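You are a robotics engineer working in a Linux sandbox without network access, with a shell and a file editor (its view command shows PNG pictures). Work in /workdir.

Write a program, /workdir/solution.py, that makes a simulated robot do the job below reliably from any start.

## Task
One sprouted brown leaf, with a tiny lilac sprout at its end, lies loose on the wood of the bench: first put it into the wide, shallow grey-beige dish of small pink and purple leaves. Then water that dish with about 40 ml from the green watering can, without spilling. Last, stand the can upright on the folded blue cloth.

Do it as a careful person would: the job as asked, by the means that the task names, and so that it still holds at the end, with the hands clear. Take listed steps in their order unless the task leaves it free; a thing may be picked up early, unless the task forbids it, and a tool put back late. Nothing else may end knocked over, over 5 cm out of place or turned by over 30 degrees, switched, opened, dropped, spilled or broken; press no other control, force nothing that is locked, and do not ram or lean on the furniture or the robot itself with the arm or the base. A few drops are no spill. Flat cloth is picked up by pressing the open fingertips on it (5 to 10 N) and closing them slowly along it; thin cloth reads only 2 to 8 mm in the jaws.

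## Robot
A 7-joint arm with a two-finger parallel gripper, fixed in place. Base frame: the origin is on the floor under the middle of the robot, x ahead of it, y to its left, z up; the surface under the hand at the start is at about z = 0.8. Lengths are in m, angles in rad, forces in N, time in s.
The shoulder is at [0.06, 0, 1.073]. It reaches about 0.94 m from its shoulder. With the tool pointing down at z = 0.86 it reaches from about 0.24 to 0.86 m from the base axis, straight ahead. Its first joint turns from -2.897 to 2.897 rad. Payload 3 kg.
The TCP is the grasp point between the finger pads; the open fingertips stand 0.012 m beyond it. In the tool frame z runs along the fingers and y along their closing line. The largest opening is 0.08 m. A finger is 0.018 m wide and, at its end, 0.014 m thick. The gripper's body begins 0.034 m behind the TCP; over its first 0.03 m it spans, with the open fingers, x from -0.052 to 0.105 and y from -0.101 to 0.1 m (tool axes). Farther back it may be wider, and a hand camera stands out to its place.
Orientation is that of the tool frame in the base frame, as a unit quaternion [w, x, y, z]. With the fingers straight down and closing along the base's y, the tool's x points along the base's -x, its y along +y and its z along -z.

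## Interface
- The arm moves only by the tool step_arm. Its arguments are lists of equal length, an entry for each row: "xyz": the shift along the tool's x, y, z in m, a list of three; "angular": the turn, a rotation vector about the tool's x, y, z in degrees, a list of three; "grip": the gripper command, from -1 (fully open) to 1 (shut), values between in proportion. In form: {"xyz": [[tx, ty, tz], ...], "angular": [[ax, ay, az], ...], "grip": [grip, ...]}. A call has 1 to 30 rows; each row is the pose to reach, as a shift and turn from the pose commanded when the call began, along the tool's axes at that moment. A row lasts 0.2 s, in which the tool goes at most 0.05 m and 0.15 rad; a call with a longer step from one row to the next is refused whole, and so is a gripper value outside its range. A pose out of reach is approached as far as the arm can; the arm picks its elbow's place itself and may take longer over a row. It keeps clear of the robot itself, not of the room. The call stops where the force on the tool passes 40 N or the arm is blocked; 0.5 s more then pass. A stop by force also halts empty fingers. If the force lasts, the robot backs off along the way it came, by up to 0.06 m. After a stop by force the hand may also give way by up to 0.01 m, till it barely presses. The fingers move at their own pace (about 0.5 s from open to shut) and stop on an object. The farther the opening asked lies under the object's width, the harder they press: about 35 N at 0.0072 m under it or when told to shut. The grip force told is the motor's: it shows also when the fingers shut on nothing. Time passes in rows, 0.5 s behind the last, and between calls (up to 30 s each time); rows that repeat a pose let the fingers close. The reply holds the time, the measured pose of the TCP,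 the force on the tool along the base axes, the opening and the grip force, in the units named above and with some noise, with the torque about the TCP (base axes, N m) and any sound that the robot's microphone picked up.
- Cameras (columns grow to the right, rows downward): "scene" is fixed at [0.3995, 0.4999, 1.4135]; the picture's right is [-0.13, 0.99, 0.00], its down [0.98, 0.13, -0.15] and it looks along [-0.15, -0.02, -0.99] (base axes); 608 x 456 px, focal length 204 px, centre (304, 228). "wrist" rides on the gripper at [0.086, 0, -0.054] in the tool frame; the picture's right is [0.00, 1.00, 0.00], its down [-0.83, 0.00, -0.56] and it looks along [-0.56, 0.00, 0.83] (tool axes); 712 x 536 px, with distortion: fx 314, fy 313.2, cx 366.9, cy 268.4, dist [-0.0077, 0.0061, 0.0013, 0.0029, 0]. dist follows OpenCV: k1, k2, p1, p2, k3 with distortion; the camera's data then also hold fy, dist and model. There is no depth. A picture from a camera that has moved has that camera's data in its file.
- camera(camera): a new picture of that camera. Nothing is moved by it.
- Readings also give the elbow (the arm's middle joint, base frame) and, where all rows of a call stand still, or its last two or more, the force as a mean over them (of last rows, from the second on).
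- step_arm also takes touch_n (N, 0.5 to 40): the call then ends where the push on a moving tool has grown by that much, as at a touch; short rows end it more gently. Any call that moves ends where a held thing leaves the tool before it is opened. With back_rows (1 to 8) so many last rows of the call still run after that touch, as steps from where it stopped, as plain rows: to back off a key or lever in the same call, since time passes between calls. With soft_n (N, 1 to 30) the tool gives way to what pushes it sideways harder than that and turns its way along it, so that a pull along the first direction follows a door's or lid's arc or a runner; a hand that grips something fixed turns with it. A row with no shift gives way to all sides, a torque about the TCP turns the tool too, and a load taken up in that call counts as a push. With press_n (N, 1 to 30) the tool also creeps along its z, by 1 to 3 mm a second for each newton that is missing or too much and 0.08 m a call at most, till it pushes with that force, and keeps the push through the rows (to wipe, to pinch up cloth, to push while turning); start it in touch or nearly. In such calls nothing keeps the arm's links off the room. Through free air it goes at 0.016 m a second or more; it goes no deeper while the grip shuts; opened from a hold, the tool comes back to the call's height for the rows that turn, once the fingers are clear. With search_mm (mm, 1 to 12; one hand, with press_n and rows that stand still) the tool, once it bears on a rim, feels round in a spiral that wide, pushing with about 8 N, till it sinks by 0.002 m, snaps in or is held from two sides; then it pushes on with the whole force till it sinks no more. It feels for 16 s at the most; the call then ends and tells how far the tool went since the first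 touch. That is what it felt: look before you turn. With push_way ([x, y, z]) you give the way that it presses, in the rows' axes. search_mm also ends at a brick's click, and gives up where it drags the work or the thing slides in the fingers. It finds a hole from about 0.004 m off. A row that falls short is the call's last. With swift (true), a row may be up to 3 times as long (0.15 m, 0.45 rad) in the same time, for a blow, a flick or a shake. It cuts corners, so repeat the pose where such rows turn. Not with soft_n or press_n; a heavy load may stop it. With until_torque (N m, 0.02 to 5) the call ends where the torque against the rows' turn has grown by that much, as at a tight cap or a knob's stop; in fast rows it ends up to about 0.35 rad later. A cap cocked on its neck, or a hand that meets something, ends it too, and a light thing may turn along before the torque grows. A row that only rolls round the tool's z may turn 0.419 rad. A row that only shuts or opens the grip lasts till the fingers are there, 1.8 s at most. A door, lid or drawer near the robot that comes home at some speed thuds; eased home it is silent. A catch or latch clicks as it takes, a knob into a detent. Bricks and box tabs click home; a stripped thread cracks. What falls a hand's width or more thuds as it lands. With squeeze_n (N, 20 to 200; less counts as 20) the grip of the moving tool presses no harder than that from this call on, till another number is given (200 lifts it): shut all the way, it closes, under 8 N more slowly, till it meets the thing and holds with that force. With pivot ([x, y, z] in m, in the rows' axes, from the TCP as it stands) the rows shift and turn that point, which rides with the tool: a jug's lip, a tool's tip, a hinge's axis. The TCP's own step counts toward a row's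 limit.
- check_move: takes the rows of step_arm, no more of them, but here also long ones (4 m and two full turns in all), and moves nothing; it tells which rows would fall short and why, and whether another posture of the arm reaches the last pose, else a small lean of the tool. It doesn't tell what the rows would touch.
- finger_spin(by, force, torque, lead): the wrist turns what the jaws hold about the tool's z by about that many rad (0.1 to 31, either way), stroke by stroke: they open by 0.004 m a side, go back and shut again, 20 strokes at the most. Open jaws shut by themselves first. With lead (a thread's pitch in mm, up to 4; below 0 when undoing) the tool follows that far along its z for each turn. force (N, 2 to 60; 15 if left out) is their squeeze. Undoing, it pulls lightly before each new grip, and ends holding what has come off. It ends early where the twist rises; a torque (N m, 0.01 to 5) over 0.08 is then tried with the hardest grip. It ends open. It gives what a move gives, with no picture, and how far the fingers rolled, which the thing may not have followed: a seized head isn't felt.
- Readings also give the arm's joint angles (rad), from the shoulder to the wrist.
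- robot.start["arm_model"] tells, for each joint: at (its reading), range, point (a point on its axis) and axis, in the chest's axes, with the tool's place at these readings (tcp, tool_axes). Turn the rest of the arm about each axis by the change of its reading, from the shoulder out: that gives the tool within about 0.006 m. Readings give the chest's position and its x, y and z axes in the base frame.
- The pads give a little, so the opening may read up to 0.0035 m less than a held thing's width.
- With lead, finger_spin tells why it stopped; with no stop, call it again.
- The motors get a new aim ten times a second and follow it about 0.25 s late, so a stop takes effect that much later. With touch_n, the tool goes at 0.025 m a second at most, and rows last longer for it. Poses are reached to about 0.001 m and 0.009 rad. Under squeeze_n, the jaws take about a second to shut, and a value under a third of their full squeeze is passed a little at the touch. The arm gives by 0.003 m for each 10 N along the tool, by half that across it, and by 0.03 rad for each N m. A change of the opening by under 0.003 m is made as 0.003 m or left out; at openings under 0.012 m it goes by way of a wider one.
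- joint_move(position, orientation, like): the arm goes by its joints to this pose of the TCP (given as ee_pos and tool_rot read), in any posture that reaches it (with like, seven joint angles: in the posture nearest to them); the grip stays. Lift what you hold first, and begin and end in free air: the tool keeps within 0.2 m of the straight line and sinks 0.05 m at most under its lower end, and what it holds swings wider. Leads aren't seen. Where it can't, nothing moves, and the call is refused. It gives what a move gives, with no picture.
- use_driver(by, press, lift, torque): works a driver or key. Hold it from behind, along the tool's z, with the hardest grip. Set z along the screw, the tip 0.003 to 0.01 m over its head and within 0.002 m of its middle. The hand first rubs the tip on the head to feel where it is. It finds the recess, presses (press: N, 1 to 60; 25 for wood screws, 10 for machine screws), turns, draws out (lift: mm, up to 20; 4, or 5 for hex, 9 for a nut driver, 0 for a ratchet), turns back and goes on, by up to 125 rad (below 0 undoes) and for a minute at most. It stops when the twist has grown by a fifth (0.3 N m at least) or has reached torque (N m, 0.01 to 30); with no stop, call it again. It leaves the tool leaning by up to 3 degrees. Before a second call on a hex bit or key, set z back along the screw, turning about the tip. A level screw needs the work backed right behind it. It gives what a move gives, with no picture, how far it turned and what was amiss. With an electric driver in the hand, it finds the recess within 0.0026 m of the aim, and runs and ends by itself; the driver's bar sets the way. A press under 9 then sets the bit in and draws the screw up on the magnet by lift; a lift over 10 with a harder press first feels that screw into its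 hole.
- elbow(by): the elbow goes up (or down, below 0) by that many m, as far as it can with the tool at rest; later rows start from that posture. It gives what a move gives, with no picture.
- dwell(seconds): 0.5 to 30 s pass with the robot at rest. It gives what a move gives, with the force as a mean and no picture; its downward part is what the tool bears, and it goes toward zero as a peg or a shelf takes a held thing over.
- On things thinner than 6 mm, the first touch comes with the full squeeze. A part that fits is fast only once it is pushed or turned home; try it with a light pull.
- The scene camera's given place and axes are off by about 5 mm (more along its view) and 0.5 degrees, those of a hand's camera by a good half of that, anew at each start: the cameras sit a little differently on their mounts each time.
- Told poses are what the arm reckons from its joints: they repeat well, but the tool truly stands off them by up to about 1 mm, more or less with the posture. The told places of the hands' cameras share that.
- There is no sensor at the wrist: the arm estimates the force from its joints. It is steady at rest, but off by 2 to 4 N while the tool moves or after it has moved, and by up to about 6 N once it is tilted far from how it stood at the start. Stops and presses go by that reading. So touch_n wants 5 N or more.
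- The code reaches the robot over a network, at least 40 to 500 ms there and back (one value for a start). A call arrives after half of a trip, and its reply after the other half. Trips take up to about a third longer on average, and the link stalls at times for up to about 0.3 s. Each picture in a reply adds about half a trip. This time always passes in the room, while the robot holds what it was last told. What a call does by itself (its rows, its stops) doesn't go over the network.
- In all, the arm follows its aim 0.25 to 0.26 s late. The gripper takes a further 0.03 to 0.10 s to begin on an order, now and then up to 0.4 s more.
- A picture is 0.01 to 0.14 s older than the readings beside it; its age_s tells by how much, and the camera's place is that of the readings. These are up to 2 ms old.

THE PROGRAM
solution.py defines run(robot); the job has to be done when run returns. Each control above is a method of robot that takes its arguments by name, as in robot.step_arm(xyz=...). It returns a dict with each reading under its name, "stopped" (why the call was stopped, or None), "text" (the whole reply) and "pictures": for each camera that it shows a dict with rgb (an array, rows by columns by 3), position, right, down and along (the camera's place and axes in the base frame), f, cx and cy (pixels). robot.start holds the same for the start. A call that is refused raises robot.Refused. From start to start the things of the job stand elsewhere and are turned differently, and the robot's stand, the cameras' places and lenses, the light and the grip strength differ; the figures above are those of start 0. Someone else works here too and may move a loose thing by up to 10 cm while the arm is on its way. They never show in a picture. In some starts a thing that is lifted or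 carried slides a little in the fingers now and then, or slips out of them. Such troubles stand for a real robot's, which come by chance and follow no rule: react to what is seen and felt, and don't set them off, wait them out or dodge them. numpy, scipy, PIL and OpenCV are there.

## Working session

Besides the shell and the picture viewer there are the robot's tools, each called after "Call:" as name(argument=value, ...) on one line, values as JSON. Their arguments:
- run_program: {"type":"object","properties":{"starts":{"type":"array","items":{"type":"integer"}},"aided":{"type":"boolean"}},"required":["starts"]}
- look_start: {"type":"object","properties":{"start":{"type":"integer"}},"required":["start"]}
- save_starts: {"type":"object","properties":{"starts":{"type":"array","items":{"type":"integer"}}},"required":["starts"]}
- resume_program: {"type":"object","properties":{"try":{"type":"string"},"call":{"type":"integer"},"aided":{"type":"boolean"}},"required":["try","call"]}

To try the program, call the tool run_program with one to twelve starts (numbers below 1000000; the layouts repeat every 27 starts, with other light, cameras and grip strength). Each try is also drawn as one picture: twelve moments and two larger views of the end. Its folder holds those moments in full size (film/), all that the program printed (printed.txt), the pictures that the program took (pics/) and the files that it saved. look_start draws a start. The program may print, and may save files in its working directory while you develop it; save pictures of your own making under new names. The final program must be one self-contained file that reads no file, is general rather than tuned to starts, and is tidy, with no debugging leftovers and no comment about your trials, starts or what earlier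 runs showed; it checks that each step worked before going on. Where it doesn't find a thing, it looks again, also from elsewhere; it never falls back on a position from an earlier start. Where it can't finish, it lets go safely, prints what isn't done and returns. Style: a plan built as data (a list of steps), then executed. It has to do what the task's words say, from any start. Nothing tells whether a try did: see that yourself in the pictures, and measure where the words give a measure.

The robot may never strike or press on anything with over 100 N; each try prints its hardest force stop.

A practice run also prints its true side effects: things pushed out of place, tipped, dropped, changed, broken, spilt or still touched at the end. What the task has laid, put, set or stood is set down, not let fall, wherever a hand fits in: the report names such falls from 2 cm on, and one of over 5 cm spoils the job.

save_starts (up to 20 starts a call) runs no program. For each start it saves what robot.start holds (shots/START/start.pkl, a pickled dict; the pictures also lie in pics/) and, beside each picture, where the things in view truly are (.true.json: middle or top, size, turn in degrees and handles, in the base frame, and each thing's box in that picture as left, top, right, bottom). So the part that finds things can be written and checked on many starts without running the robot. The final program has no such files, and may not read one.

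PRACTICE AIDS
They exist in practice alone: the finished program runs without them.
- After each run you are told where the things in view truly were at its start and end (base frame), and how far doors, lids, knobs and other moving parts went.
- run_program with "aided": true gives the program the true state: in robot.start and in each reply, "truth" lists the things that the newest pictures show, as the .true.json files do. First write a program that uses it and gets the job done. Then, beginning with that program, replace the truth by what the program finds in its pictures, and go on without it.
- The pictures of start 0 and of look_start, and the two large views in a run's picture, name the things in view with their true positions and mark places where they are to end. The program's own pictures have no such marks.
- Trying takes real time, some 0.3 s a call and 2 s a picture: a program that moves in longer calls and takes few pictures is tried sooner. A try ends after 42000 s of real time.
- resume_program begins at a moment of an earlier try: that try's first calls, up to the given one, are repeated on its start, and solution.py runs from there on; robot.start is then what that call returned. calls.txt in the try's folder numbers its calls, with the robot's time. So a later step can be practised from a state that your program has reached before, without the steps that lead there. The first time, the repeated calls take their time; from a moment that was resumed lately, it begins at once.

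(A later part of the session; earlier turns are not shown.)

```bash
cd /workdir && cat dev/p3.py dev/p4.py
```

```text
# --------------------------------------------------------------------- pictures

class View:
    """A wrist picture with its camera, and its colours measured against the wood's."""

    def __init__(self, picture, tool, opening):
        self.pose = shift(picture["position"]) @ axes(picture["along"], np.array(picture["right"]))
        self.tool = tool
        self.focal = np.array([picture["f"], picture.get("fy", picture["f"])])
        self.centre = np.array([picture["cx"], picture["cy"]])
        self.lens = np.array(picture.get("dist", np.zeros(5)), float)
        self.rgb = cv2.GaussianBlur(np.asarray(picture["rgb"], np.float32), (0, 0), 0.6)
        self.size = self.rgb.shape[:2]
        self.clear = ~self.gripper(opening)
        red, green, blue = np.log(self.rgb + 4).transpose(2, 0, 1)
        greener, bluer = green - red, blue - green
        brown = self.clear & (abs(greener + 0.17) < 0.15) & (abs(bluer + 0.22) < 0.17)
        brown = brown if brown.sum() > 1000 else self.clear
        self.greener = greener - np.median(greener[brown])
        self.bluer = bluer - np.median(bluer[brown])
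        self.lighter = green - np.median(green[brown])

    def project(self, points):
        local = apply(inverse(self.pose), points)
        depth = np.maximum(local[..., 2], 1e-3)
        x, y = np.clip(local[..., 0] / depth, -3, 3), np.clip(local[..., 1] / depth, -3, 3)
        k1, k2, p1, p2, k3 = self.lens
        r2 = x * x + y * y
        near = np.minimum(r2, 2.5)
        gain = 1 + near * (k1 + near * (k2 + near * k3))
        bent = np.stack([x * gain + 2 * p1 * x * y + p2 * (r2 + 2 * x * x),
                         y * gain + p1 * (r2 + 2 * y * y) + 2 * p2 * x * y], -1)
        return bent * self.focal + self.centre

    def rays(self, pixels):
        flat = (np.asarray(pixels, float).reshape(-1, 1, 2) - self.centre) / self.focal
        flat = cv2.undistortPoints(flat, np.eye(3), self.lens)[:, 0]
        return np.column_stack([flat, np.ones(len(flat))]) @ self.pose[:3, :3].T

    def at_height(self, pixels, z):
        """Where the pixels' rays meet the level z."""
        rays, eye = self.rays(pixels), self.pose[:3, 3]
        return eye + rays * ((z - eye[2]) / np.minimum(rays[:, 2:], -1e-3))

    def sample(self, image, points):
        """The image at these points of the room; NaN where they aren't in view."""
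        return pick(np.where(self.clear, image, np.nan), self.project(points))

    def cover(self, hulls):
        """Mask of the pixels covered by convex bodies, each given by its corners."""
        mask = np.zeros(self.size, np.uint8)
        for corners in self.project(hulls):
            cv2.fillConvexPoly(mask, cv2.convexHull(np.round(corners * 16).astype(np.int32)), 1, shift=4)
        return mask > 0

    def gripper(self, opening):
        """Mask of the robot's own fingers and hand."""
        sections = [(0.014, 0.012, -0.004, 0.017), (-0.012, 0.014, -0.004, 0.022), (-0.040, 0.018, 0.003, 0.040)]
        fingers = [[[sx * x, side * (opening / 2 + y), z] for z, x, *ys in pair for y in ys for sx in (-1, 1)]
                   for pair in zip(sections, sections[1:]) for side in (-1, 1)]
        mask = self.cover(apply(self.tool, np.array(fingers)))
        mask[int(0.92 * self.size[0]):] = True
        return mask

    @property
    def wood(self):
        """Bare wood or floor, with knots and gaps closed over."""
        plain = (abs(self.greener) < 0.13) & (self.bluer > -0.33) & (self.bluer < 0.14) & (self.lighter > -0.8)
        return cv2.medianBlur(plain.astype(np.uint8), 9) > 0

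    @property
    def green(self):
        return (self.greener > 0.26) & (self.bluer > -0.22) & (self.bluer < 0.14)

    @property
    def blue(self):
        return (self.greener > 0.3) & (self.bluer > 0.45)

    @property
    def lilac(self):
        return (self.bluer - self.greener > 0.24) & (self.bluer > 0.2) & (self.greener < 0.25) & (self.lighter > -0.6)


def pick(image, pixels):
    """Interpolated values of an image; NaN outside it."""
    flat = pixels.reshape(-1, 2)
    values = map_coordinates(image.astype(np.float32), flat.T[::-1], order=1, cval=np.nan)
    return values.reshape(pixels.shape[:-1])


def grown(mask, pixels):
    return cv2.dilate(mask.astype(np.uint8), np.ones((2 * pixels + 1,) * 2)) > 0


def mean_seen(values, axis=None, unseen=0.0):
    """Mean of the values that aren't NaN."""
    seen = np.isfinite(values).sum(axis)
    return np.where(seen > 0, np.nansum(values, axis) / np.maximum(seen, 1), unseen)


def grid(middle, reach, step):
    """Level square grid of points; the first index runs along x."""
    ticks = np.arange(-round(reach / step), round(reach / step) + 1) * step
    x, y = np.meshgrid(ticks, ticks, indexing="ij")
    return np.asarray(middle) + np.stack([x, y, 0 * x], -1)


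def circle(radius, count=24, z=0.0):
    angles = np.arange(count) * 2 * math.pi / count
    return np.column_stack([radius * np.cos(angles), radius * np.sin(angles), np.full(count, z)])


# -------------------------------------------------------------- the watering can

def body_rings(profile, count):
    """Oval rings from rows of height, half length and half width."""
    return np.array([circle(1, count) * [a, b, 0] + z * UP for z, a, b in profile])


def tube_rings(spine, count):
    """Rings of a tube in the can's middle plane, from rows of x, z, half depth and half width."""
    centres = np.column_stack([spine[:, 0], 0 * spine[:, 0], spine[:, 1]])
    across = np.cross(np.gradient(centres, axis=0), Y_AXIS)
    around = circle(1, count)
    return np.array([c + np.outer(around[:, 0] * depth, unit(n)) + np.outer(around[:, 1] * width, Y_AXIS)
                     for c, n, (depth, width) in zip(centres, across, spine[:, 2:])])


def segments(rings):
    """The convex pieces between neighbouring rings."""
    return np.concatenate([rings[:-1], rings[1:]], 1)


def resampled(rows_mm, count, smooth=True):
    rows = np.array(rows_mm, float) / 1000
    run = np.r_[0, np.cumsum(np.linalg.norm(np.diff(rows[:, :2], axis=0), axis=1))]
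    return make_interp_spline(run, rows, k=3 if smooth else 1)(np.linspace(0, run[-1], count))


class Can:
    """The can's shape. Its frame lies in the middle of its foot, with x toward the spout."""

    BODY = resampled([(0, 67, 45), (4, 68, 46), (78, 66, 44.5), (90, 62, 42), (117, 43, 29), (126, 42, 28.5)],
                     22, smooth=False)
    HANDLE = resampled([(x, z, 5, 8.3) for x, z in [
        (-68, 27), (-82, 50), (-88, 75), (-88.5, 100), (-85, 125), (-77, 145), (-66, 161), (-51, 173),
        (-33, 180), (-13, 181.5), (4, 179), (17, 171), (27, 157), (33, 140), (37, 123)]], 36)
    SPOUT = resampled([(62, 32, 15, 13), (89, 50, 12, 11), (109, 65, 10, 9.5), (129, 85, 8, 8),
                       (149, 110, 7, 7), (169, 136, 6, 6), (187, 161, 5.5, 5.5)], 22)
    STRUT = resampled([(42, 118, 4.5, 4), (139, 105, 4.5, 4)], 10, smooth=False)
    TOE = np.array([0.067, 0.0, 0.0])
    HOLD = np.array([-0.041, 0.0, 0.177])
    BALANCE = np.array([0.0, 0.0, 0.180])

    PARTS = [body_rings(BODY, 48), tube_rings(HANDLE, 16), tube_rings(SPOUT, 16), tube_rings(STRUT, 12)]
    SKIN = np.vstack([rings.reshape(-1, 3) for rings in PARTS])
    CORE = np.vstack([rings.mean(1)[::2] for rings in PARTS[1:3]] + [circle(0.035, 6, z) for z in (0.015, 0.05)])

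    @classmethod
    def mask(cls, view, pose):
        return np.any([view.cover(apply(pose, segments(rings))) for rings in cls.PARTS], 0)

    @classmethod
    def outline(cls, view, pose):
        """Points of the skin that lie on the can's outline in a view."""
        depth = cv2.distanceTransform(cls.mask(view, pose).astype(np.uint8), cv2.DIST_L2, 3)
        return cls.SKIN[view.sample(depth, apply(pose, cls.SKIN)) < 1.2]

    @classmethod
    def fit(cls, views, pose):
        """Pose of a standing can near this one, with its outline on the green's edges; None if none fits."""
        freedom = np.array([0.02, 0.02, 0.0002, 0.0003, 0.0003, 0.3])
        fields = []
        for view in views:
            green = cv2.medianBlur(view.green.astype(np.uint8), 3)
            inside, outside = (cv2.distanceTransform(m, cv2.DIST_L2, 5) for m in (green, 1 - green))
            fields.append(cv2.GaussianBlur(np.where(green, 0.5 - inside, outside - 0.5), (0, 0), 0.8))

        def misses(scaled, outlines):
            placed = pose @ nudge(scaled * freedom)
            return np.concatenate([np.nan_to_num(pick(field, view.project(apply(placed, points))), nan=0.0)
                                   for view, field, points in zip(views, fields, outlines)])

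        scaled = np.zeros(6)
        for slack in np.geomspace(5, 1, 5):
            outlines = [cls.outline(view, pose @ nudge(scaled * freedom)) for view in views]
            if sum(map(len, outlines)) < 60:
                return None
            scaled = least_squares(lambda s: np.r_[misses(s, outlines), s], scaled, loss="cauchy",
                                   f_scale=slack, max_nfev=12).x
        cls.share = np.mean(abs(misses(scaled, outlines)) < 1.5)
        if cls.share < 0.4:
            return None
        return upright(pose @ nudge(scaled * freedom), pose[2, 3])


def find_can(views, middle, reach):
    """Pose of the can, standing within reach of a place; None if it isn't seen."""
    def greenness(points):
        return mean_seen(np.stack([view.sample(view.green, points) for view in views]), 0, unseen=0.3).mean(-1)

    places = grid(middle, reach, 0.015).reshape(-1, 1, 3)
    places = places[np.argsort(-greenness(places + Can.CORE[-12:]))[:150]]
    turns = [turn(UP, a) for a in np.arange(0, 360, 8) * DEG]
    scores = np.array([greenness(places + apply(t, Can.CORE)) for t in turns])
    k, n = np.unravel_index(scores.argmax(), scores.shape)
    return Can.fit(views, shift(places[n, 0]) @ turns[k]) if scores[k, n] > 0.5 else None


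# ------------------------------------------------------- the dish, cloth and leaf

DISH_RADIUS = 0.13
DISH_RIM = BENCH + 0.039
DISH_LEAVES = BENCH + 0.028
DISH_SOIL = BENCH + 0.02
CLOTH_TOP = BENCH + 0.02


def find_dish(views, middle, reach):
    """Middle of the disc of dark soil with purple leaves, at the bench's level; None if it isn't seen."""
    def shares(masks, points):
        return mean_seen(np.stack([v.sample(m, points) for v, m in zip(views, masks)]), 0).mean(-1)

    soil = [cv2.blur((v.lighter < -0.75).astype(np.float32), (5, 5)) for v in views]
    purple = [cv2.blur(v.lilac.astype(np.float32), (5, 5)) for v in views]
    disc = np.vstack([circle(r, n, DISH_SOIL) for r, n in ((0.02, 5), (0.045, 11), (0.07, 17), (0.095, 23))])
    edge, wall = circle(0.100, 40, DISH_SOIL), circle(0.114, 40, DISH_SOIL + 0.005)
    rim = circle(DISH_RADIUS - 0.005, 40, DISH_RIM)

    places = grid([middle[0], middle[1], 0], reach, 0.02).reshape(-1, 1, 3)
    scores = np.minimum(shares(soil, places + disc), 0.4) * np.minimum(shares(purple, places + disc), 0.2)
    scores *= 1 - np.minimum(2 * shares(soil, places + rim), 0.8)
    places = grid(places[scores.argmax(), 0], 0.04, 0.003).reshape(-1, 1, 3)
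    steps = shares(soil, places + edge) - shares(soil, places + wall) - shares(soil, places + rim)
    best = places[steps.argmax()]
    in_view = np.isfinite([v.sample(v.lighter, best + rim) for v in views]).any(0).mean()
    find_dish.last = np.array([in_view, steps.max(), shares(soil, best + disc), shares(purple, best + disc)])
    if in_view < 0.6 or steps.max() < 0.33 or shares(soil, best + disc) < 0.15 or shares(purple, best + disc) < 0.04:
        return None
    return shift(best[0] + BENCH * UP)


def blobs(mask):
    count, labels = cv2.connectedComponents(mask.astype(np.uint8))
    for label in range(1, count):
        yield np.argwhere(labels == label)[:, ::-1]


def find_cloth(views, middle, reach):
    """Middle of the blue cloth's top, from a view that shows its four sides; None if there is none."""
    for view in reversed(views):
        blue = cv2.morphologyEx((view.blue & view.clear).astype(np.uint8), cv2.MORPH_OPEN, np.ones((5, 5))) > 0
        for pixels in blobs(grown(blue, 20)):
            pixels = pixels[blue[pixels[:, 1], pixels[:, 0]]]
            if len(pixels) > 800:
                top = view.at_height(pixels, CLOTH_TOP - 0.005)[:, :2]
                centre, sides, _ = cv2.minAreaRect(top.astype(np.float32))
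                if 0.14 < min(sides) and max(sides) < 0.21 and math.dist(centre, middle[:2]) < reach:
                    return shift([*centre, CLOTH_TOP])
    return None


def on_cloth(view, can):
    """Tells whether a standing can has blue all round its foot, and none farther out."""
    blue = np.where(grown(Can.mask(view, can), 2), np.nan, view.blue)
    middle = [*can[:2, 3], CLOTH_TOP]
    near, far = (mean_seen(view.sample(blue, middle + circle(radius, 72))) for radius in (0.07, 0.155))
    return near > 0.5 and far < 0.03


def find_leaf(views, middle, reach, dish):
    """Pose of the leaf outside the dish: the middle of its blade, with x pointing away from its sprout."""
    blade = grid([0.025, 0, -0.003], 0.012, 0.002).reshape(-1, 3)
    blade = blade[np.linalg.norm(blade - blade.mean(0), axis=1) < 0.0121]
    angles = np.arange(0, 360, 4) * DEG
    blades = np.array([apply(turn(UP, a), blade) for a in angles])
    best, best_score = None, 0.025
    for view in views:
        pink = np.clip(cv2.GaussianBlur(view.bluer - view.greener, (0, 0), 1.0), -0.1, 0.2)
        wood = view.wood
        in_dish = view.cover([apply(dish, circle(DISH_RADIUS + 0.005, z=DISH_RIM - BENCH))])
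        for pixels in blobs(view.lilac & view.clear & ~in_dish):
            sprout = view.at_height(pixels.mean(0), BENCH + 0.006)[0]
            distance = math.dist(sprout, view.pose[:3, 3])
            size = math.sqrt(len(pixels)) * distance / view.focal[0]
            if not (0.006 < size < 0.022 and distance < 0.8 and math.dist(sprout[:2], middle[:2]) < reach):
                continue
            alone = mean_seen(view.sample(view.bluer > 0.2, sprout + circle(0.018, 48))) < 0.04
            if not alone or mean_seen(view.sample(wood, sprout + circle(0.055, 32))) < 0.5:
                continue
            tint = mean_seen(view.sample(pink, sprout + blades), 1)
            if tint.max() - np.median(tint) > best_score:
                best_score = tint.max() - np.median(tint)
                weights = np.maximum(tint - tint.max() + best_score / 2, 0)
                way = bearing([weights @ np.cos(angles), weights @ np.sin(angles)])
                best = upright(shift(sprout + 0.026 * heading(way)) @ turn(UP, way), BENCH)
    return best


def unmoved(before, after, dish):
    """Tells whether two views show the same pattern of leaves at the dish's place."""
    patch = grid([*dish[:2, 3], DISH_SOIL + 0.004], 0.1, 0.002)
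    old, new = (convolve(view.sample(view.lighter, patch), np.ones((5, 5))) for view in (before, after))
    both = np.isfinite(old + new)
    return both.mean() > 0.15 and np.corrcoef(old[both], new[both])[0, 1] > 0.5


def changed(before, after, middle):
    """Share of a leaf-sized disc that looks different in two views, at its highest near a point."""
    patch = grid(middle, 0.06, 0.002)
    old, new = (np.stack([view.sample(cv2.GaussianBlur(image, (0, 0), 1.5), patch)
                          for image in (view.lighter, 2 * view.greener, 2 * view.bluer)]) for view in (before, after))
    differs = (np.linalg.norm(np.nan_to_num(new - old), axis=0) > 0.25).astype(np.float32)
    return cv2.blur(differs, (13, 13)).max()
```

```bash
cd /workdir && cat dev/p5.py dev/p6.py
```

```text
# ------------------------------------------------------------ the can in the hand

class Water:
    """The water in the can."""

    WALL = np.array([0.0644, 0.0439])
    FLOOR = 0.0024
    LIP = np.array([0.187, 0.0, 0.167])

    @classmethod
    def volume(cls, pose, level):
        """Millilitres in a can in this pose, filled to this height in the room."""
        z = np.linspace(cls.FLOOR, 0.11, 110)
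        a, b = (np.interp(z, Can.BODY[:, 0], half - half[2]) + wall for half, wall in zip(Can.BODY.T[1:], cls.WALL))
        slope = np.maximum(np.hypot(a * pose[2, 0], b * pose[2, 1]), 1e-3)
        cut = np.clip((level - pose[2, 3] - z * pose[2, 2]) / slope, -1, 1)
        return 1e6 * np.trapezoid(a * b * (math.pi / 2 + np.arcsin(cut) + cut * np.sqrt(1 - cut * cut)), z)

    @classmethod
    def level(cls, pose, volume):
        return brentq(lambda level: cls.volume(pose, level) - volume, pose[2, 3] - 0.1, pose[2, 3] + 0.2)

    @classmethod
    def onset(cls, volume):
        """The tilt at which this much water reaches the spout's lip."""
        def excess(tilt):
            pose = turn(Y_AXIS, tilt)
            return volume - cls.volume(pose, apply(pose, cls.LIP)[2])
        return brentq(excess, 0, 80 * DEG)

    @classmethod
    def edge(cls, pose, level, ring):
        """Points of the water's edge on the wall and floor, and the way out of the water at each."""
        points = ring * [*cls.WALL, 0]
        points[:, 2] = (level - apply(pose, points)[:, 2]) / pose[2, 2]
        dry = np.maximum(cls.FLOOR - points[:, 2:], 0)
        uphill = pose[2, :3] * [1, 1, 0]
        points += dry * (UP - uphill * pose[2, 2] / (uphill @ uphill + 1e-9))
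        outward = np.where(dry > 0, uphill, ring / [*cls.WALL, 1])
        return points, outward / np.linalg.norm(outward, axis=1, keepdims=True)


class Gauge:
    """Reads how the can hangs and how full it is, from the edges of its neck, its shoulder and the water."""

    RING = circle(1, 120)
    NECK = RING * [0.0386, 0.02745, 0] + [0.00045, 0, 0.1172]
    SHOULDER = body_rings(resampled(1000 * Can.BODY[11:18] + [0, -0.5, 1.07], 24, smooth=False), 120)
    CHANNELS = [[1, -2, 1], [-0.7, 1.4, -0.7], [1, -1.3, 1]]
    PLAY = np.array([0.003, 0.003, 0.003, 0.05, 0.1, 0.03])

    def __init__(self, view, pose, volume):
        self.view = view
        self.first = pose, Water.level(pose, volume) - pose[2, 3]
        change = np.zeros(7)
        for reach in (12, 6, 3, 3):
            self.trace(change, reach)
            change = least_squares(lambda c: np.r_[self.misses(c)[self.found], c], change,
                                   loss="cauchy", f_scale=max(reach / 4, 0.75), max_nfev=10).x
        self.pose, level = self.state(change)
        _, shoulder, water = np.split(self.found & (abs(self.misses(change)) < 1), 3)
        self.fits = shoulder.sum() > 0.85 * max(np.split(self.shown, 3)[1].sum(), 20)
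        self.volume = Water.volume(self.pose, level) if water.sum() >= 12 else None

    def state(self, change):
        """The can's pose, turned about its handle, and the water's level."""
        pose, depth = self.first
        pose = pose @ about(Can.HOLD, nudge(change[:6] * self.PLAY))
        return pose, pose[2, 3] + depth + 0.02 * change[6]

    def edges(self, change):
        """Points of the three edges in the room, and points just outside them."""
        pose, level = self.state(change)
        water, outward = Water.edge(pose, level, self.RING)
        points = np.vstack([self.NECK, self.shoulder, water])
        return apply(pose, points), apply(pose, points + 0.001 * np.vstack([self.RING, self.RING, outward]))

    def trace(self, change, reach):
        """Seeks each edge within reach pixels across its expected line."""
        view, pose = self.view, self.state(change)[0]
        spread = view.project(apply(pose, self.SHOULDER)) - view.project(apply(pose, 0.085 * UP))
        self.shoulder = self.SHOULDER[np.linalg.norm(spread, axis=2).argmax(0), np.arange(len(self.RING))]
        points, outside = self.edges(change)
        pixels = view.project(points)
        self.normals = view.project(outside) - pixels
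        self.normals /= np.linalg.norm(self.normals, axis=1, keepdims=True)

        (neck, _, water), (neck_pixels, _, water_pixels) = np.split(points, 3), np.split(pixels, 3)
        handle = grown(view.cover(apply(pose, segments(Can.PARTS[1][8:]))), 4)
        self.shown = (pick(handle, pixels) < 0.5) & np.r_[
            pick(grown(~view.cover([water]), 3), neck_pixels) < 0.5,
            (self.RING[:, 0] > -0.2) & (abs(self.shoulder[:, 1]) > 0.02),
            pick(grown(~view.cover([neck]), 4), water_pixels) < 0.5]

        steps = np.arange(-reach - 1.5, reach + 1.51, 0.25)
        lines = np.split(pixels[:, None] + steps[:, None] * self.normals[:, None], 3)
        profiles = np.vstack([pick(view.rgb @ mix, part) for mix, part in zip(self.CHANNELS, lines)])
        falls = np.nan_to_num(profiles[:, :-12] - profiles[:, 12:])
        near_peak = abs(np.arange(falls.shape[1]) - falls.argmax(1)[:, None]) < 12
        weights = np.maximum(falls - falls.max(1, keepdims=True) / 2, 0) * near_peak + 1e-9
        self.seen = pixels + (weights @ steps[6:-6] / weights.sum(1))[:, None] * self.normals
        self.found = self.shown & (falls.max(1) > 5)

    def misses(self, change):
        return ((self.view.project(self.edges(change)[0]) - self.seen) * self.normals).sum(1)

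    @classmethod
    def read(cls, view, pose, volume):
        """A settled reading of a can that may have swung in the jaws; None if its edges aren't found."""
        for swing in (0, 6, -6, 12, -12, 18, 24):
            reading = cls(view, pose @ about(Can.HOLD, turn(Y_AXIS, swing * DEG)), volume)
            if reading.fits:
                for _ in range(2):
                    reading = cls(view, reading.pose, reading.volume or volume)
                return reading
        return None


# -------------------------------------------------------------- room and routes

class Room:
    """What stands where, and which ways are open to the hand."""

    REACH, CELL = 1.2, 0.01
    TALL = BENCH + 0.2    # taken as the height of everything that isn't seen to be bare wood
    POLE = np.array([-0.13, 0.16])
    HAND = np.array([[[-0.010, 0.040, -0.034], [0.010, 0.060, 0.012]],
                     [[-0.010, -0.060, -0.034], [0.010, -0.040, 0.012]],
                     [[-0.052, -0.101, -0.064], [0.105, 0.101, -0.034]],
                     [[-0.060, -0.105, -0.140], [0.125, 0.105, -0.064]],
                     [[-0.070, -0.070, -0.300], [0.070, 0.070, -0.140]]])
    HAND_POINTS = HAND[:, :1] + np.diff(HAND, axis=1) * list(product((0, 0.5, 1), (0, 0.5, 1), (0, 1)))
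    CAN_POINTS = Can.SKIN[np.linspace(0, len(Can.SKIN) - 1, 12 * 18).astype(int)].reshape(12, 18, 3)
    FOOTPRINTS = {"dish": DISH_RADIUS + 0.02, "cloth": 0.13, "can": 0.09, "leaf": 0.04}

    def __init__(self, arm):
        self.arm = arm
        self.foot = np.array([*arm.model.shoulder[:2], BENCH])
        self.cells = grid(self.foot, self.REACH, self.CELL)
        self.bare = np.zeros(self.cells.shape[:2], bool)
        self.places = {}
        self.on_bench = []

    def add(self, view):
        near = np.linalg.norm(self.cells - view.pose[:3, 3], axis=2) < 1.1
        self.bare |= near & (view.sample(view.wood, self.cells) > 0.9)

    def note(self, name, place):
        self.places[name] = place
        self.on_bench.extend(apply(place, circle(0.02, 4))[:, :2])
        self.bare |= np.linalg.norm((self.cells - place[:3, 3])[..., :2], axis=2) < self.FOOTPRINTS[name]

    def surface(self, place):
        """The level on which a thing at this place stands."""
        return CLOTH_TOP if "cloth" in self.places and apart(place, self.places["cloth"]) < 0.08 else BENCH

    def bare_around(self, points):
        """Level distance from the points to the nearest unknown thing; below 0 over it."""
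        bare = cv2.medianBlur(self.bare.astype(np.uint8), 5) > 0
        field = self.CELL * (distance_transform_edt(bare) - distance_transform_edt(~bare))
        return np.nan_to_num(pick(field, ((points - self.cells[0, 0]) / self.CELL)[..., 1::-1]))

    def crowding(self, tools, grip):
        """By how much the hand, and a can held in this grip, come too near to things at these poses."""
        parts = self.HAND_POINTS if grip is None else np.vstack([self.HAND_POINTS,
                                                                 apply(inverse(grip), self.CAN_POINTS)])
        points = np.einsum("nij,pkj->npki", tools[:, :3, :3], parts) + tools[:, None, None, :3, 3]
        posts = [(self.foot[:2], 0.12, 2.0, 0.035), (self.POLE, 0.04, 2.0, 0.035)]
        posts += [(self.places[name][:2, 3], radius, top, 0.022) for name, radius, top in
                  (("dish", DISH_RADIUS, DISH_RIM), ("cloth", 0.11, CLOTH_TOP)) if name in self.places]
        things = [(np.linalg.norm(points[..., :2] - middle, axis=-1) - radius, top, margin)
                  for middle, radius, top, margin in posts]
        total = 0
        for side, top, margin in things + [(self.bare_around(points), self.TALL, 0.035)]:
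            gaps = outside(np.stack([side, points[..., 2] - top], -1)).min(2)
            total += np.maximum(margin - gaps, 0).sum(1)
        return total

    def gap_to_can(self, tools):
        """Distance between the hand at these poses and the standing can."""
        if "can" not in self.places:
            return np.ones(len(tools))
        skin = apply(self.places["can"], self.CAN_POINTS.reshape(-1, 3))
        skin = np.einsum("nji,nkj->nki", tools[:, :3, :3], skin - tools[:, None, :3, 3])[:, :, None]
        return outside(np.maximum(self.HAND[:, 0] - skin, skin - self.HAND[:, 1])).min((1, 2))

    def rate(self, paths, grip, q=None):
        """Costs of tool paths (n x k poses), by crowding and by the joints' room; over 100 out of reach."""
        paths = np.asarray(paths)
        q = self.arm.model.postures(paths[:, 0]) if q is None else q
        margins = self.arm.model.margins(paths, q)
        tools, shape = paths.reshape(-1, 4, 4), paths.shape[:2]
        gaps = self.gap_to_can(tools).reshape(shape) if grip is None else np.ones(shape)
        crowding = self.crowding(tools, grip).reshape(shape) + 10 * np.maximum(0.02 - gaps, 0)
        return (20 * (crowding.max(1) + crowding.mean(1)) + 0.1 * np.linalg.norm(q - self.arm.joints, axis=-1)
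                + 4 * np.maximum(0.3 - margins, 0) + 100 * (margins < 0.1) + 100 * (margins < 0)
                + 100 * (gaps.min(1) < 0.008))

    def ranked(self, paths, costs, grip):
        """Indices of the paths that are in reach, the best first."""
        rates = self.rate(paths, grip) + costs
        self.last = np.sort(rates)[:3]
        return [k for k in np.argsort(rates) if rates[k] < 100]

    def best(self, paths, costs, grip):
        for k in self.ranked(paths, costs, grip):
            return k
        raise Trouble("the place is out of reach")

    def polar(self, pose):
        """Bearing, distance and height of a tool pose about the robot, then its yaw and its lean."""
        out = pose[:3, 3] - self.foot
        *_, z, w = Rotation.from_matrix((pose @ inverse(DOWN))[:3, :3]).as_quat()
        yaw = 2 * math.atan2(z, w)
        lean = rotvec(turn(UP, -yaw) @ pose @ inverse(DOWN))
        return np.array([bearing(out), math.hypot(*out[:2]), out[2], yaw, *lean[:2]])

    def from_polar(self, way, distance, height, yaw, *lean):
        place = self.foot + distance * heading(way) + height * UP
        return shift(place) @ turn(UP, yaw) @ nudge([0, 0, 0, *lean, 0]) @ DOWN

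    def route(self, goal, grip):
        """Tool poses on the best way round the robot to a goal. A held can keeps its tilt on it."""
        a, b = self.polar(self.arm.pose), self.polar(goal)
        roll = self.arm.model.postures(goal[None])[0, 6] - self.arm.joints[6]
        yaw = a[3] + b[0] - a[0] - roll
        b[3] = yaw + wrap(b[3] - yaw)
        ways = [[a, b]]
        for rise, distance in product((0, 0.06, 0.13), (1.0, 0.65, 0.5)):
            over = [np.r_[p[:2], max(a[2], b[2]) + rise, p[3:]] for p in (a, b)]
            near = [np.r_[p[0], min(p[1], distance), p[2:]] for p in over]
            ways += [[a, *near, b], [a, over[0], *near, over[1], b]]
        paths, lengths = [], []
        for corners in map(np.array, ways):
            legs = np.linalg.norm(np.diff(corners, axis=0) * [0.6, 1, 1, 0.2, 0.2, 0.2], axis=1) + 1e-6
            along = make_interp_spline(np.r_[0, np.cumsum(legs)], corners, k=1)
            paths.append([self.from_polar(*p) for p in along(np.linspace(0, legs.sum(), 31)[1:])])
            lengths.append(legs.sum())
        rates = self.rate(paths, grip, self.arm.joints) + np.array(lengths)
        self.last = rates.argmin(), rates.min(), lengths[rates.argmin()]
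        return paths[rates.argmin()]

    def free_spots(self):
        """Places on the bare wood between the things that were found on the bench."""
        known = np.array(self.on_bench)
        middle = (known.min(0) + known.max(0)) / 2
        spots = grid([*middle, BENCH], 0.4, 0.05).reshape(-1, 3)
        return spots[(Delaunay(known).find_simplex(spots[:, :2]) >= 0) & (self.bare_around(spots) > 0.07)]


def outside(excess):
    """Distance to a box, from how far a point stands out of it along each axis; below 0 within."""
    return np.linalg.norm(np.maximum(excess, 0), axis=-1) + np.minimum(excess.max(-1), 0)
```

```bash
cd /workdir && sed -n 1,290p dev/p7.py
```

```text
# ---------------------------------------------------------------------- the job

DOSE = 40.0
DROOP = 22 * DEG    # the can's own tilt when it hangs by the pouring grip, well short of pouring
HOVER = shift([0, 0, -0.075])
SIGHT_LINE = shift([0.086, 0, -0.054]) @ axes([-0.44, 0, 0.9], -X_AXIS)    # from the camera, clear of the fingers
SURVEY = [(0.386, 0.416, 0, (80, 45, 10, -25, -60)),    # the hand's distance, height, inward lean and bearings
          (0.45, 0.36, 22, (90, 55, 20, -15, -50)),
          (0.55, 0.35, 0, (97, 62, 27, -8, -43, -78))]
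THINGS = ("dish", "leaf", "can", "cloth")
WIDTHS = {"leaf": (0.042, 0.058), "can": (0.010, 0.024)}
HELD_LEAF = list(product((-0.025, 0.025), (-0.03, 0.03), (-0.01, 0.012)))


def raised(pose, height):
    return shift(height * UP) @ pose


def tips_at(height, pitch):
    """Pose of a tool that points down, pitched about its closing line, with its tips at a height."""
    below = 0.012 * math.cos(pitch) + 0.009 * abs(math.sin(pitch))
    return shift((height + below) * UP) @ turn(Y_AXIS, -pitch) @ DOWN


def handle_grip(point, pitch, lean=0.0, yaw=math.pi):
    """The tool's pose in the can's frame. With this yaw the camera looks into the can from the spout's side."""
    return shift(point) @ turn(Y_AXIS, -pitch) @ turn(X_AXIS, lean) @ turn(UP, yaw) @ DOWN @ shift(0.002 * UP)


def options(make, cost, *values):
    """What `make` gives for each mix of the values, and the cost of each."""
    mixes = list(product(*values))
    return np.array([make(*mix) for mix in mixes]), np.array([cost(*mix) for mix in mixes], float)


@dataclass(frozen=True)
class Hold:
    """A way to take a thing. All poses are in the thing's frame."""
    thing: str
    grips: np.ndarray    # of the tool
    costs: np.ndarray
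    lift: tuple = (shift(0.04 * UP),)    # of the thing on its way up

    def paths(self, place):
        """For each grip, the tool's poses on the way down and up again."""
        return np.stack([place @ self.grips @ HOVER, place @ self.grips, place @ self.lift[-1] @ self.grips], -3)


# The leaf is taken from sprout to tip: that way it neither rolls nor cracks.
LEAF_HOLD = Hold("leaf", *options(
    lambda side, skew, pitch: shift([-0.004, 0.001, 0]) @ turn(UP, (side + skew) * DEG) @ tips_at(0.0015, pitch * DEG),
    lambda side, skew, pitch: abs(skew - 6) / 10 + abs(pitch) / 20,
    (90, -90), (6, 0, 12), (0, -10, 10, -20, 20)))

# For pouring the can is held behind its middle, and so it is rocked up over its toe.
POURING_HOLD = Hold("can", *options(
    lambda pitch: handle_grip(Can.HOLD, pitch * DEG),
    lambda pitch: abs(pitch - 16) / 10,
    (16, 19, 22)),
    lift=tuple(about(Can.TOE + 0.09 * UP, turn(Y_AXIS, tilt)) for tilt in np.linspace(0, DROOP, 7)[1:]))

CARRYING_HOLD = Hold("can", *options(
    lambda pitch, lean, yaw: handle_grip(Can.BALANCE, pitch * DEG, lean * DEG, yaw),
    lambda pitch, lean, yaw: abs(pitch) / 50 + abs(lean) / 6,
    range(-50, 51, 10), range(-30, 31, 5), (0, math.pi)))


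class Job:
    def __init__(self, robot):
        self.arm = Arm(robot)
        self.room = Room(self.arm)
        self.places = self.room.places
        self.held = None
        self.grip = None      # the tool's pose in the frame of the held can
        self.hang = None      # the can's pose in the tool's frame, where the gauge can see it
        self.volume = 300.0
        self.full = None
        self.poured = 0.0
        self.dish_before = None

    # Moving and looking

    def move(self, path, slack=0.0, **pace):
        """Follows a path to within a slack of its end. It goes on where a soft thing only stirs in the jaws."""
        for _ in range(5):
            arrived = self.arm.follow(path, **pace) or gap(self.arm.pose, path[-1])[0] < slack
            why = self.arm.reading["stopped"] or "out of reach"
            self.check_hold()
            if arrived:
                return
            if "left the tool" not in why:
                break
            path = path[np.argmin([sum(gap(self.arm.pose, pose)) for pose in path]):]
        raise Trouble(f"the arm stopped short ({why})")

    def travel(self, goal):
        pace = dict(speed=0.15, spin=0.5) if self.held else {}
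        self.move(self.room.route(goal, self.grip), **pace)
        self.arm.raise_elbow()

    def view(self):
        """A picture of the bench, with what the hand holds left out."""
        view = self.arm.view()
        if self.held == "can":
            view.clear &= ~grown(Can.mask(view, view.tool @ inverse(self.grip)), 8)
        elif self.held == "leaf":
            view.clear &= ~view.cover([apply(view.tool, HELD_LEAF)])
        self.room.add(view)
        return view

    def find(self, name, views, middle, reach):
        """Tells whether the thing is seen within reach of a point, and notes its place."""
        if name == "leaf":
            place = find_leaf(views, middle, reach, self.places["dish"]) if "dish" in self.places else None
        else:
            place = {"dish": find_dish, "can": find_can, "cloth": find_cloth}[name](views, middle, reach)
        if name == "can" and place is not None and abs(self.room.surface(place) - place[2, 3]) > 0.01:
            place = Can.fit(views, upright(place, self.room.surface(place)))
        if place is not None:
            self.room.note(name, place)
        return place is not None

    def search(self, *names):
        """Looks over the bench till the places of these things are known. Tells whether they are."""
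        def missing():
            return [name for name in names if name not in self.places]

        def promise(way):
            known = [self.arm.pose, *self.places.values()]
            return sum(abs(way * DEG - bearing(pose[:3, 3] - self.room.foot)) for pose in known)

        if missing() and self.held == "can":
            self.park_can()
        for distance, height, lean, ways in SURVEY:
            views, ways = [], list(ways)
            while ways and missing():
                way = min(ways, key=promise)
                ways.remove(way)
                self.travel(self.room.from_polar(way * DEG, distance, height, way * DEG, 0, lean * DEG))
                views.append(self.view())
                for name in missing():
                    self.find(name, views, self.room.foot, 1.05)
        return not missing()

    def locate(self, *names):
        if not self.search(*names):
            raise Trouble(f"no {' and no '.join(name for name in names if name not in self.places)} is to be seen")

    def vantages(self, name):
        """Tool poses that give a good view of a thing, and the cost of each."""
        place = self.places[name]
        if self.held == "can":
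            spot = shift([*place[:2, 3], BENCH + 0.275])
            return options(lambda way, side: self.carrying(spot @ turn(UP, way * DEG) @ shift([0.06, side, 0])),
                           lambda way, side: 0, range(0, 360, 15), (-0.21, 0.21))
        target = apply(place, [0.04, 0, 0.1] if name == "can" else [0, 0, 0])
        out = bearing(target - self.room.foot)

        def look(side, dip):
            way = heading(out + side * DEG)
            along = way * math.cos(dip * DEG) - UP * math.sin(dip * DEG)
            return shift(target - 0.36 * along) @ axes(along, UP) @ inverse(SIGHT_LINE)

        return options(look, lambda side, dip: abs(side) / 100 + abs(dip - 62) / 30,
                       (0, -35, 35, -70, 70), (45, 58, 70, 85))

    def look_at(self, name):
        """Finds a thing anew from nearby, as it may have been moved; from other sides too if need be."""
        self.locate(name)
        poses, costs = self.vantages(name)
        tried = []
        for pose in poses[self.room.ranked(poses[:, None], costs, self.grip)]:
            if len(tried) < 3 and all(gap(pose, other)[0] > 0.1 for other in tried):
                tried.append(pose)
                self.travel(pose)
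                if self.hang is not None:
                    self.gauge()
                view = self.view()
                if self.find(name, [view], self.places[name][:3, 3], 0.16):
                    return view
        del self.places[name]
        raise Trouble(f"the {name} isn't where it was")

    # Taking and letting go

    def grips_in_reach(self, hold):
        return hold.grips[self.room.ranked(hold.paths(self.places[hold.thing]), hold.costs, None)]

    def sight(self, name):
        """Tells whether the thing under the hand still lies as it was noted, and notes how it lies."""
        place, views = self.places[name], [self.view()]
        if name == "leaf":
            seen = find_leaf(views, place[:3, 3], 0.16, self.places["dish"])
        else:
            seen = Can.fit(views, place)
        if seen is None:
            self.look_at(name)
            return False
        self.room.note(name, seen)
        distance, angle = gap(place, seen)
        return distance < 0.012 and angle < (0.35 if name == "leaf" else 0.07)

    def take(self, hold, shut):
        """Grips a thing in the best of the grips that are in reach, and lifts it."""
        name = hold.thing
        for _ in range(5):
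            grips = self.grips_in_reach(hold)
            if not len(grips):
                raise Trouble(f"the {name} is out of reach")
            self.travel(self.places[name] @ grips[0] @ HOVER)
            if self.sight(name):
                break
        else:
            raise Trouble(f"the {name} isn't seen clearly")
        place, grip = self.places[name], grips[0]
        self.move([place @ grip @ shift(-0.04 * UP), place @ grip], speed=0.05, touch_n=12)
        shut()
        self.held = name
        self.grip = grip if name == "can" else None
        self.hang = inverse(grip) if hold is POURING_HOLD else None
        self.check_hold()
        self.move([place @ step @ grip for step in hold.lift], speed=0.05, spin=0.2)

    def holding(self):
        """Tells whether the jaws press on a thing of the right width. A light touch is read again."""
        narrowest, widest = WIDTHS.get(self.held, (0, 0))
        for _ in range(4):
            if not narrowest < self.arm.width < widest or self.arm.squeeze > 0.35:
                break
            self.arm.rest(0.5)
        return narrowest < self.arm.width < widest and self.arm.squeeze > 0.35

    def check_hold(self):
        if self.held and not self.holding():
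            raise Trouble(f"the {self.held} isn't in the fingers")

    def let_go(self, opening=Arm.OPENING):
        """Opens the fingers and draws them clear."""
        self.arm.jaws(opening, rows=4)
        self.held = self.grip = self.hang = None
        self.arm.follow([self.arm.pose @ HOVER], speed=0.08)
        if opening < Arm.OPENING:
            self.arm.jaws(Arm.OPENING)

    def recover(self):
        """After a trouble: keeps what is still held, with the can off the brink, or else frees the hand."""
        if self.holding():
            if self.hang is not None:
                self.let_hang()
            return
        if self.held in self.places:
            under = self.arm.pose if self.grip is None else self.can_pose()
            self.places[self.held] = upright(under, self.room.surface(under))
        self.let_go()

    def put_away(self):
        """Sets down whatever is still held."""
        if self.held == "can":
            self.park_can()
        elif self.held == "leaf":
            home = self.places["leaf"] @ self.grips_in_reach(LEAF_HOLD)[0]
            self.travel(home @ HOVER)
            self.arm.follow([raised(home, 0.003)], speed=0.03, touch_n=6)
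            self.let_go()

    # The leaf

    def look_into_dish(self):
        self.dish_before = self.look_at("dish")

    def pinch_leaf(self):
        for width in (0.051, 0.0478):
            self.arm.jaws(width, rows=1)
            self.arm.rest(1.0)
            if self.arm.squeeze > 0.6:
                return

    def pick_leaf(self):
        if self.held == "leaf":
            return
        if self.held == "can" or not len(self.grips_in_reach(LEAF_HOLD)):
            self.move_can()
        self.take(LEAF_HOLD, self.pinch_leaf)

    def bring_leaf_to_dish(self):
        """Carries the leaf, low over the rim, to above its place. Gives the tool's pose at that place."""
        dish = self.places["dish"]
        out = upright(dish, 0) @ turn(UP, bearing(dish[:3, 3] - self.room.foot))
        goals, costs = options(
```

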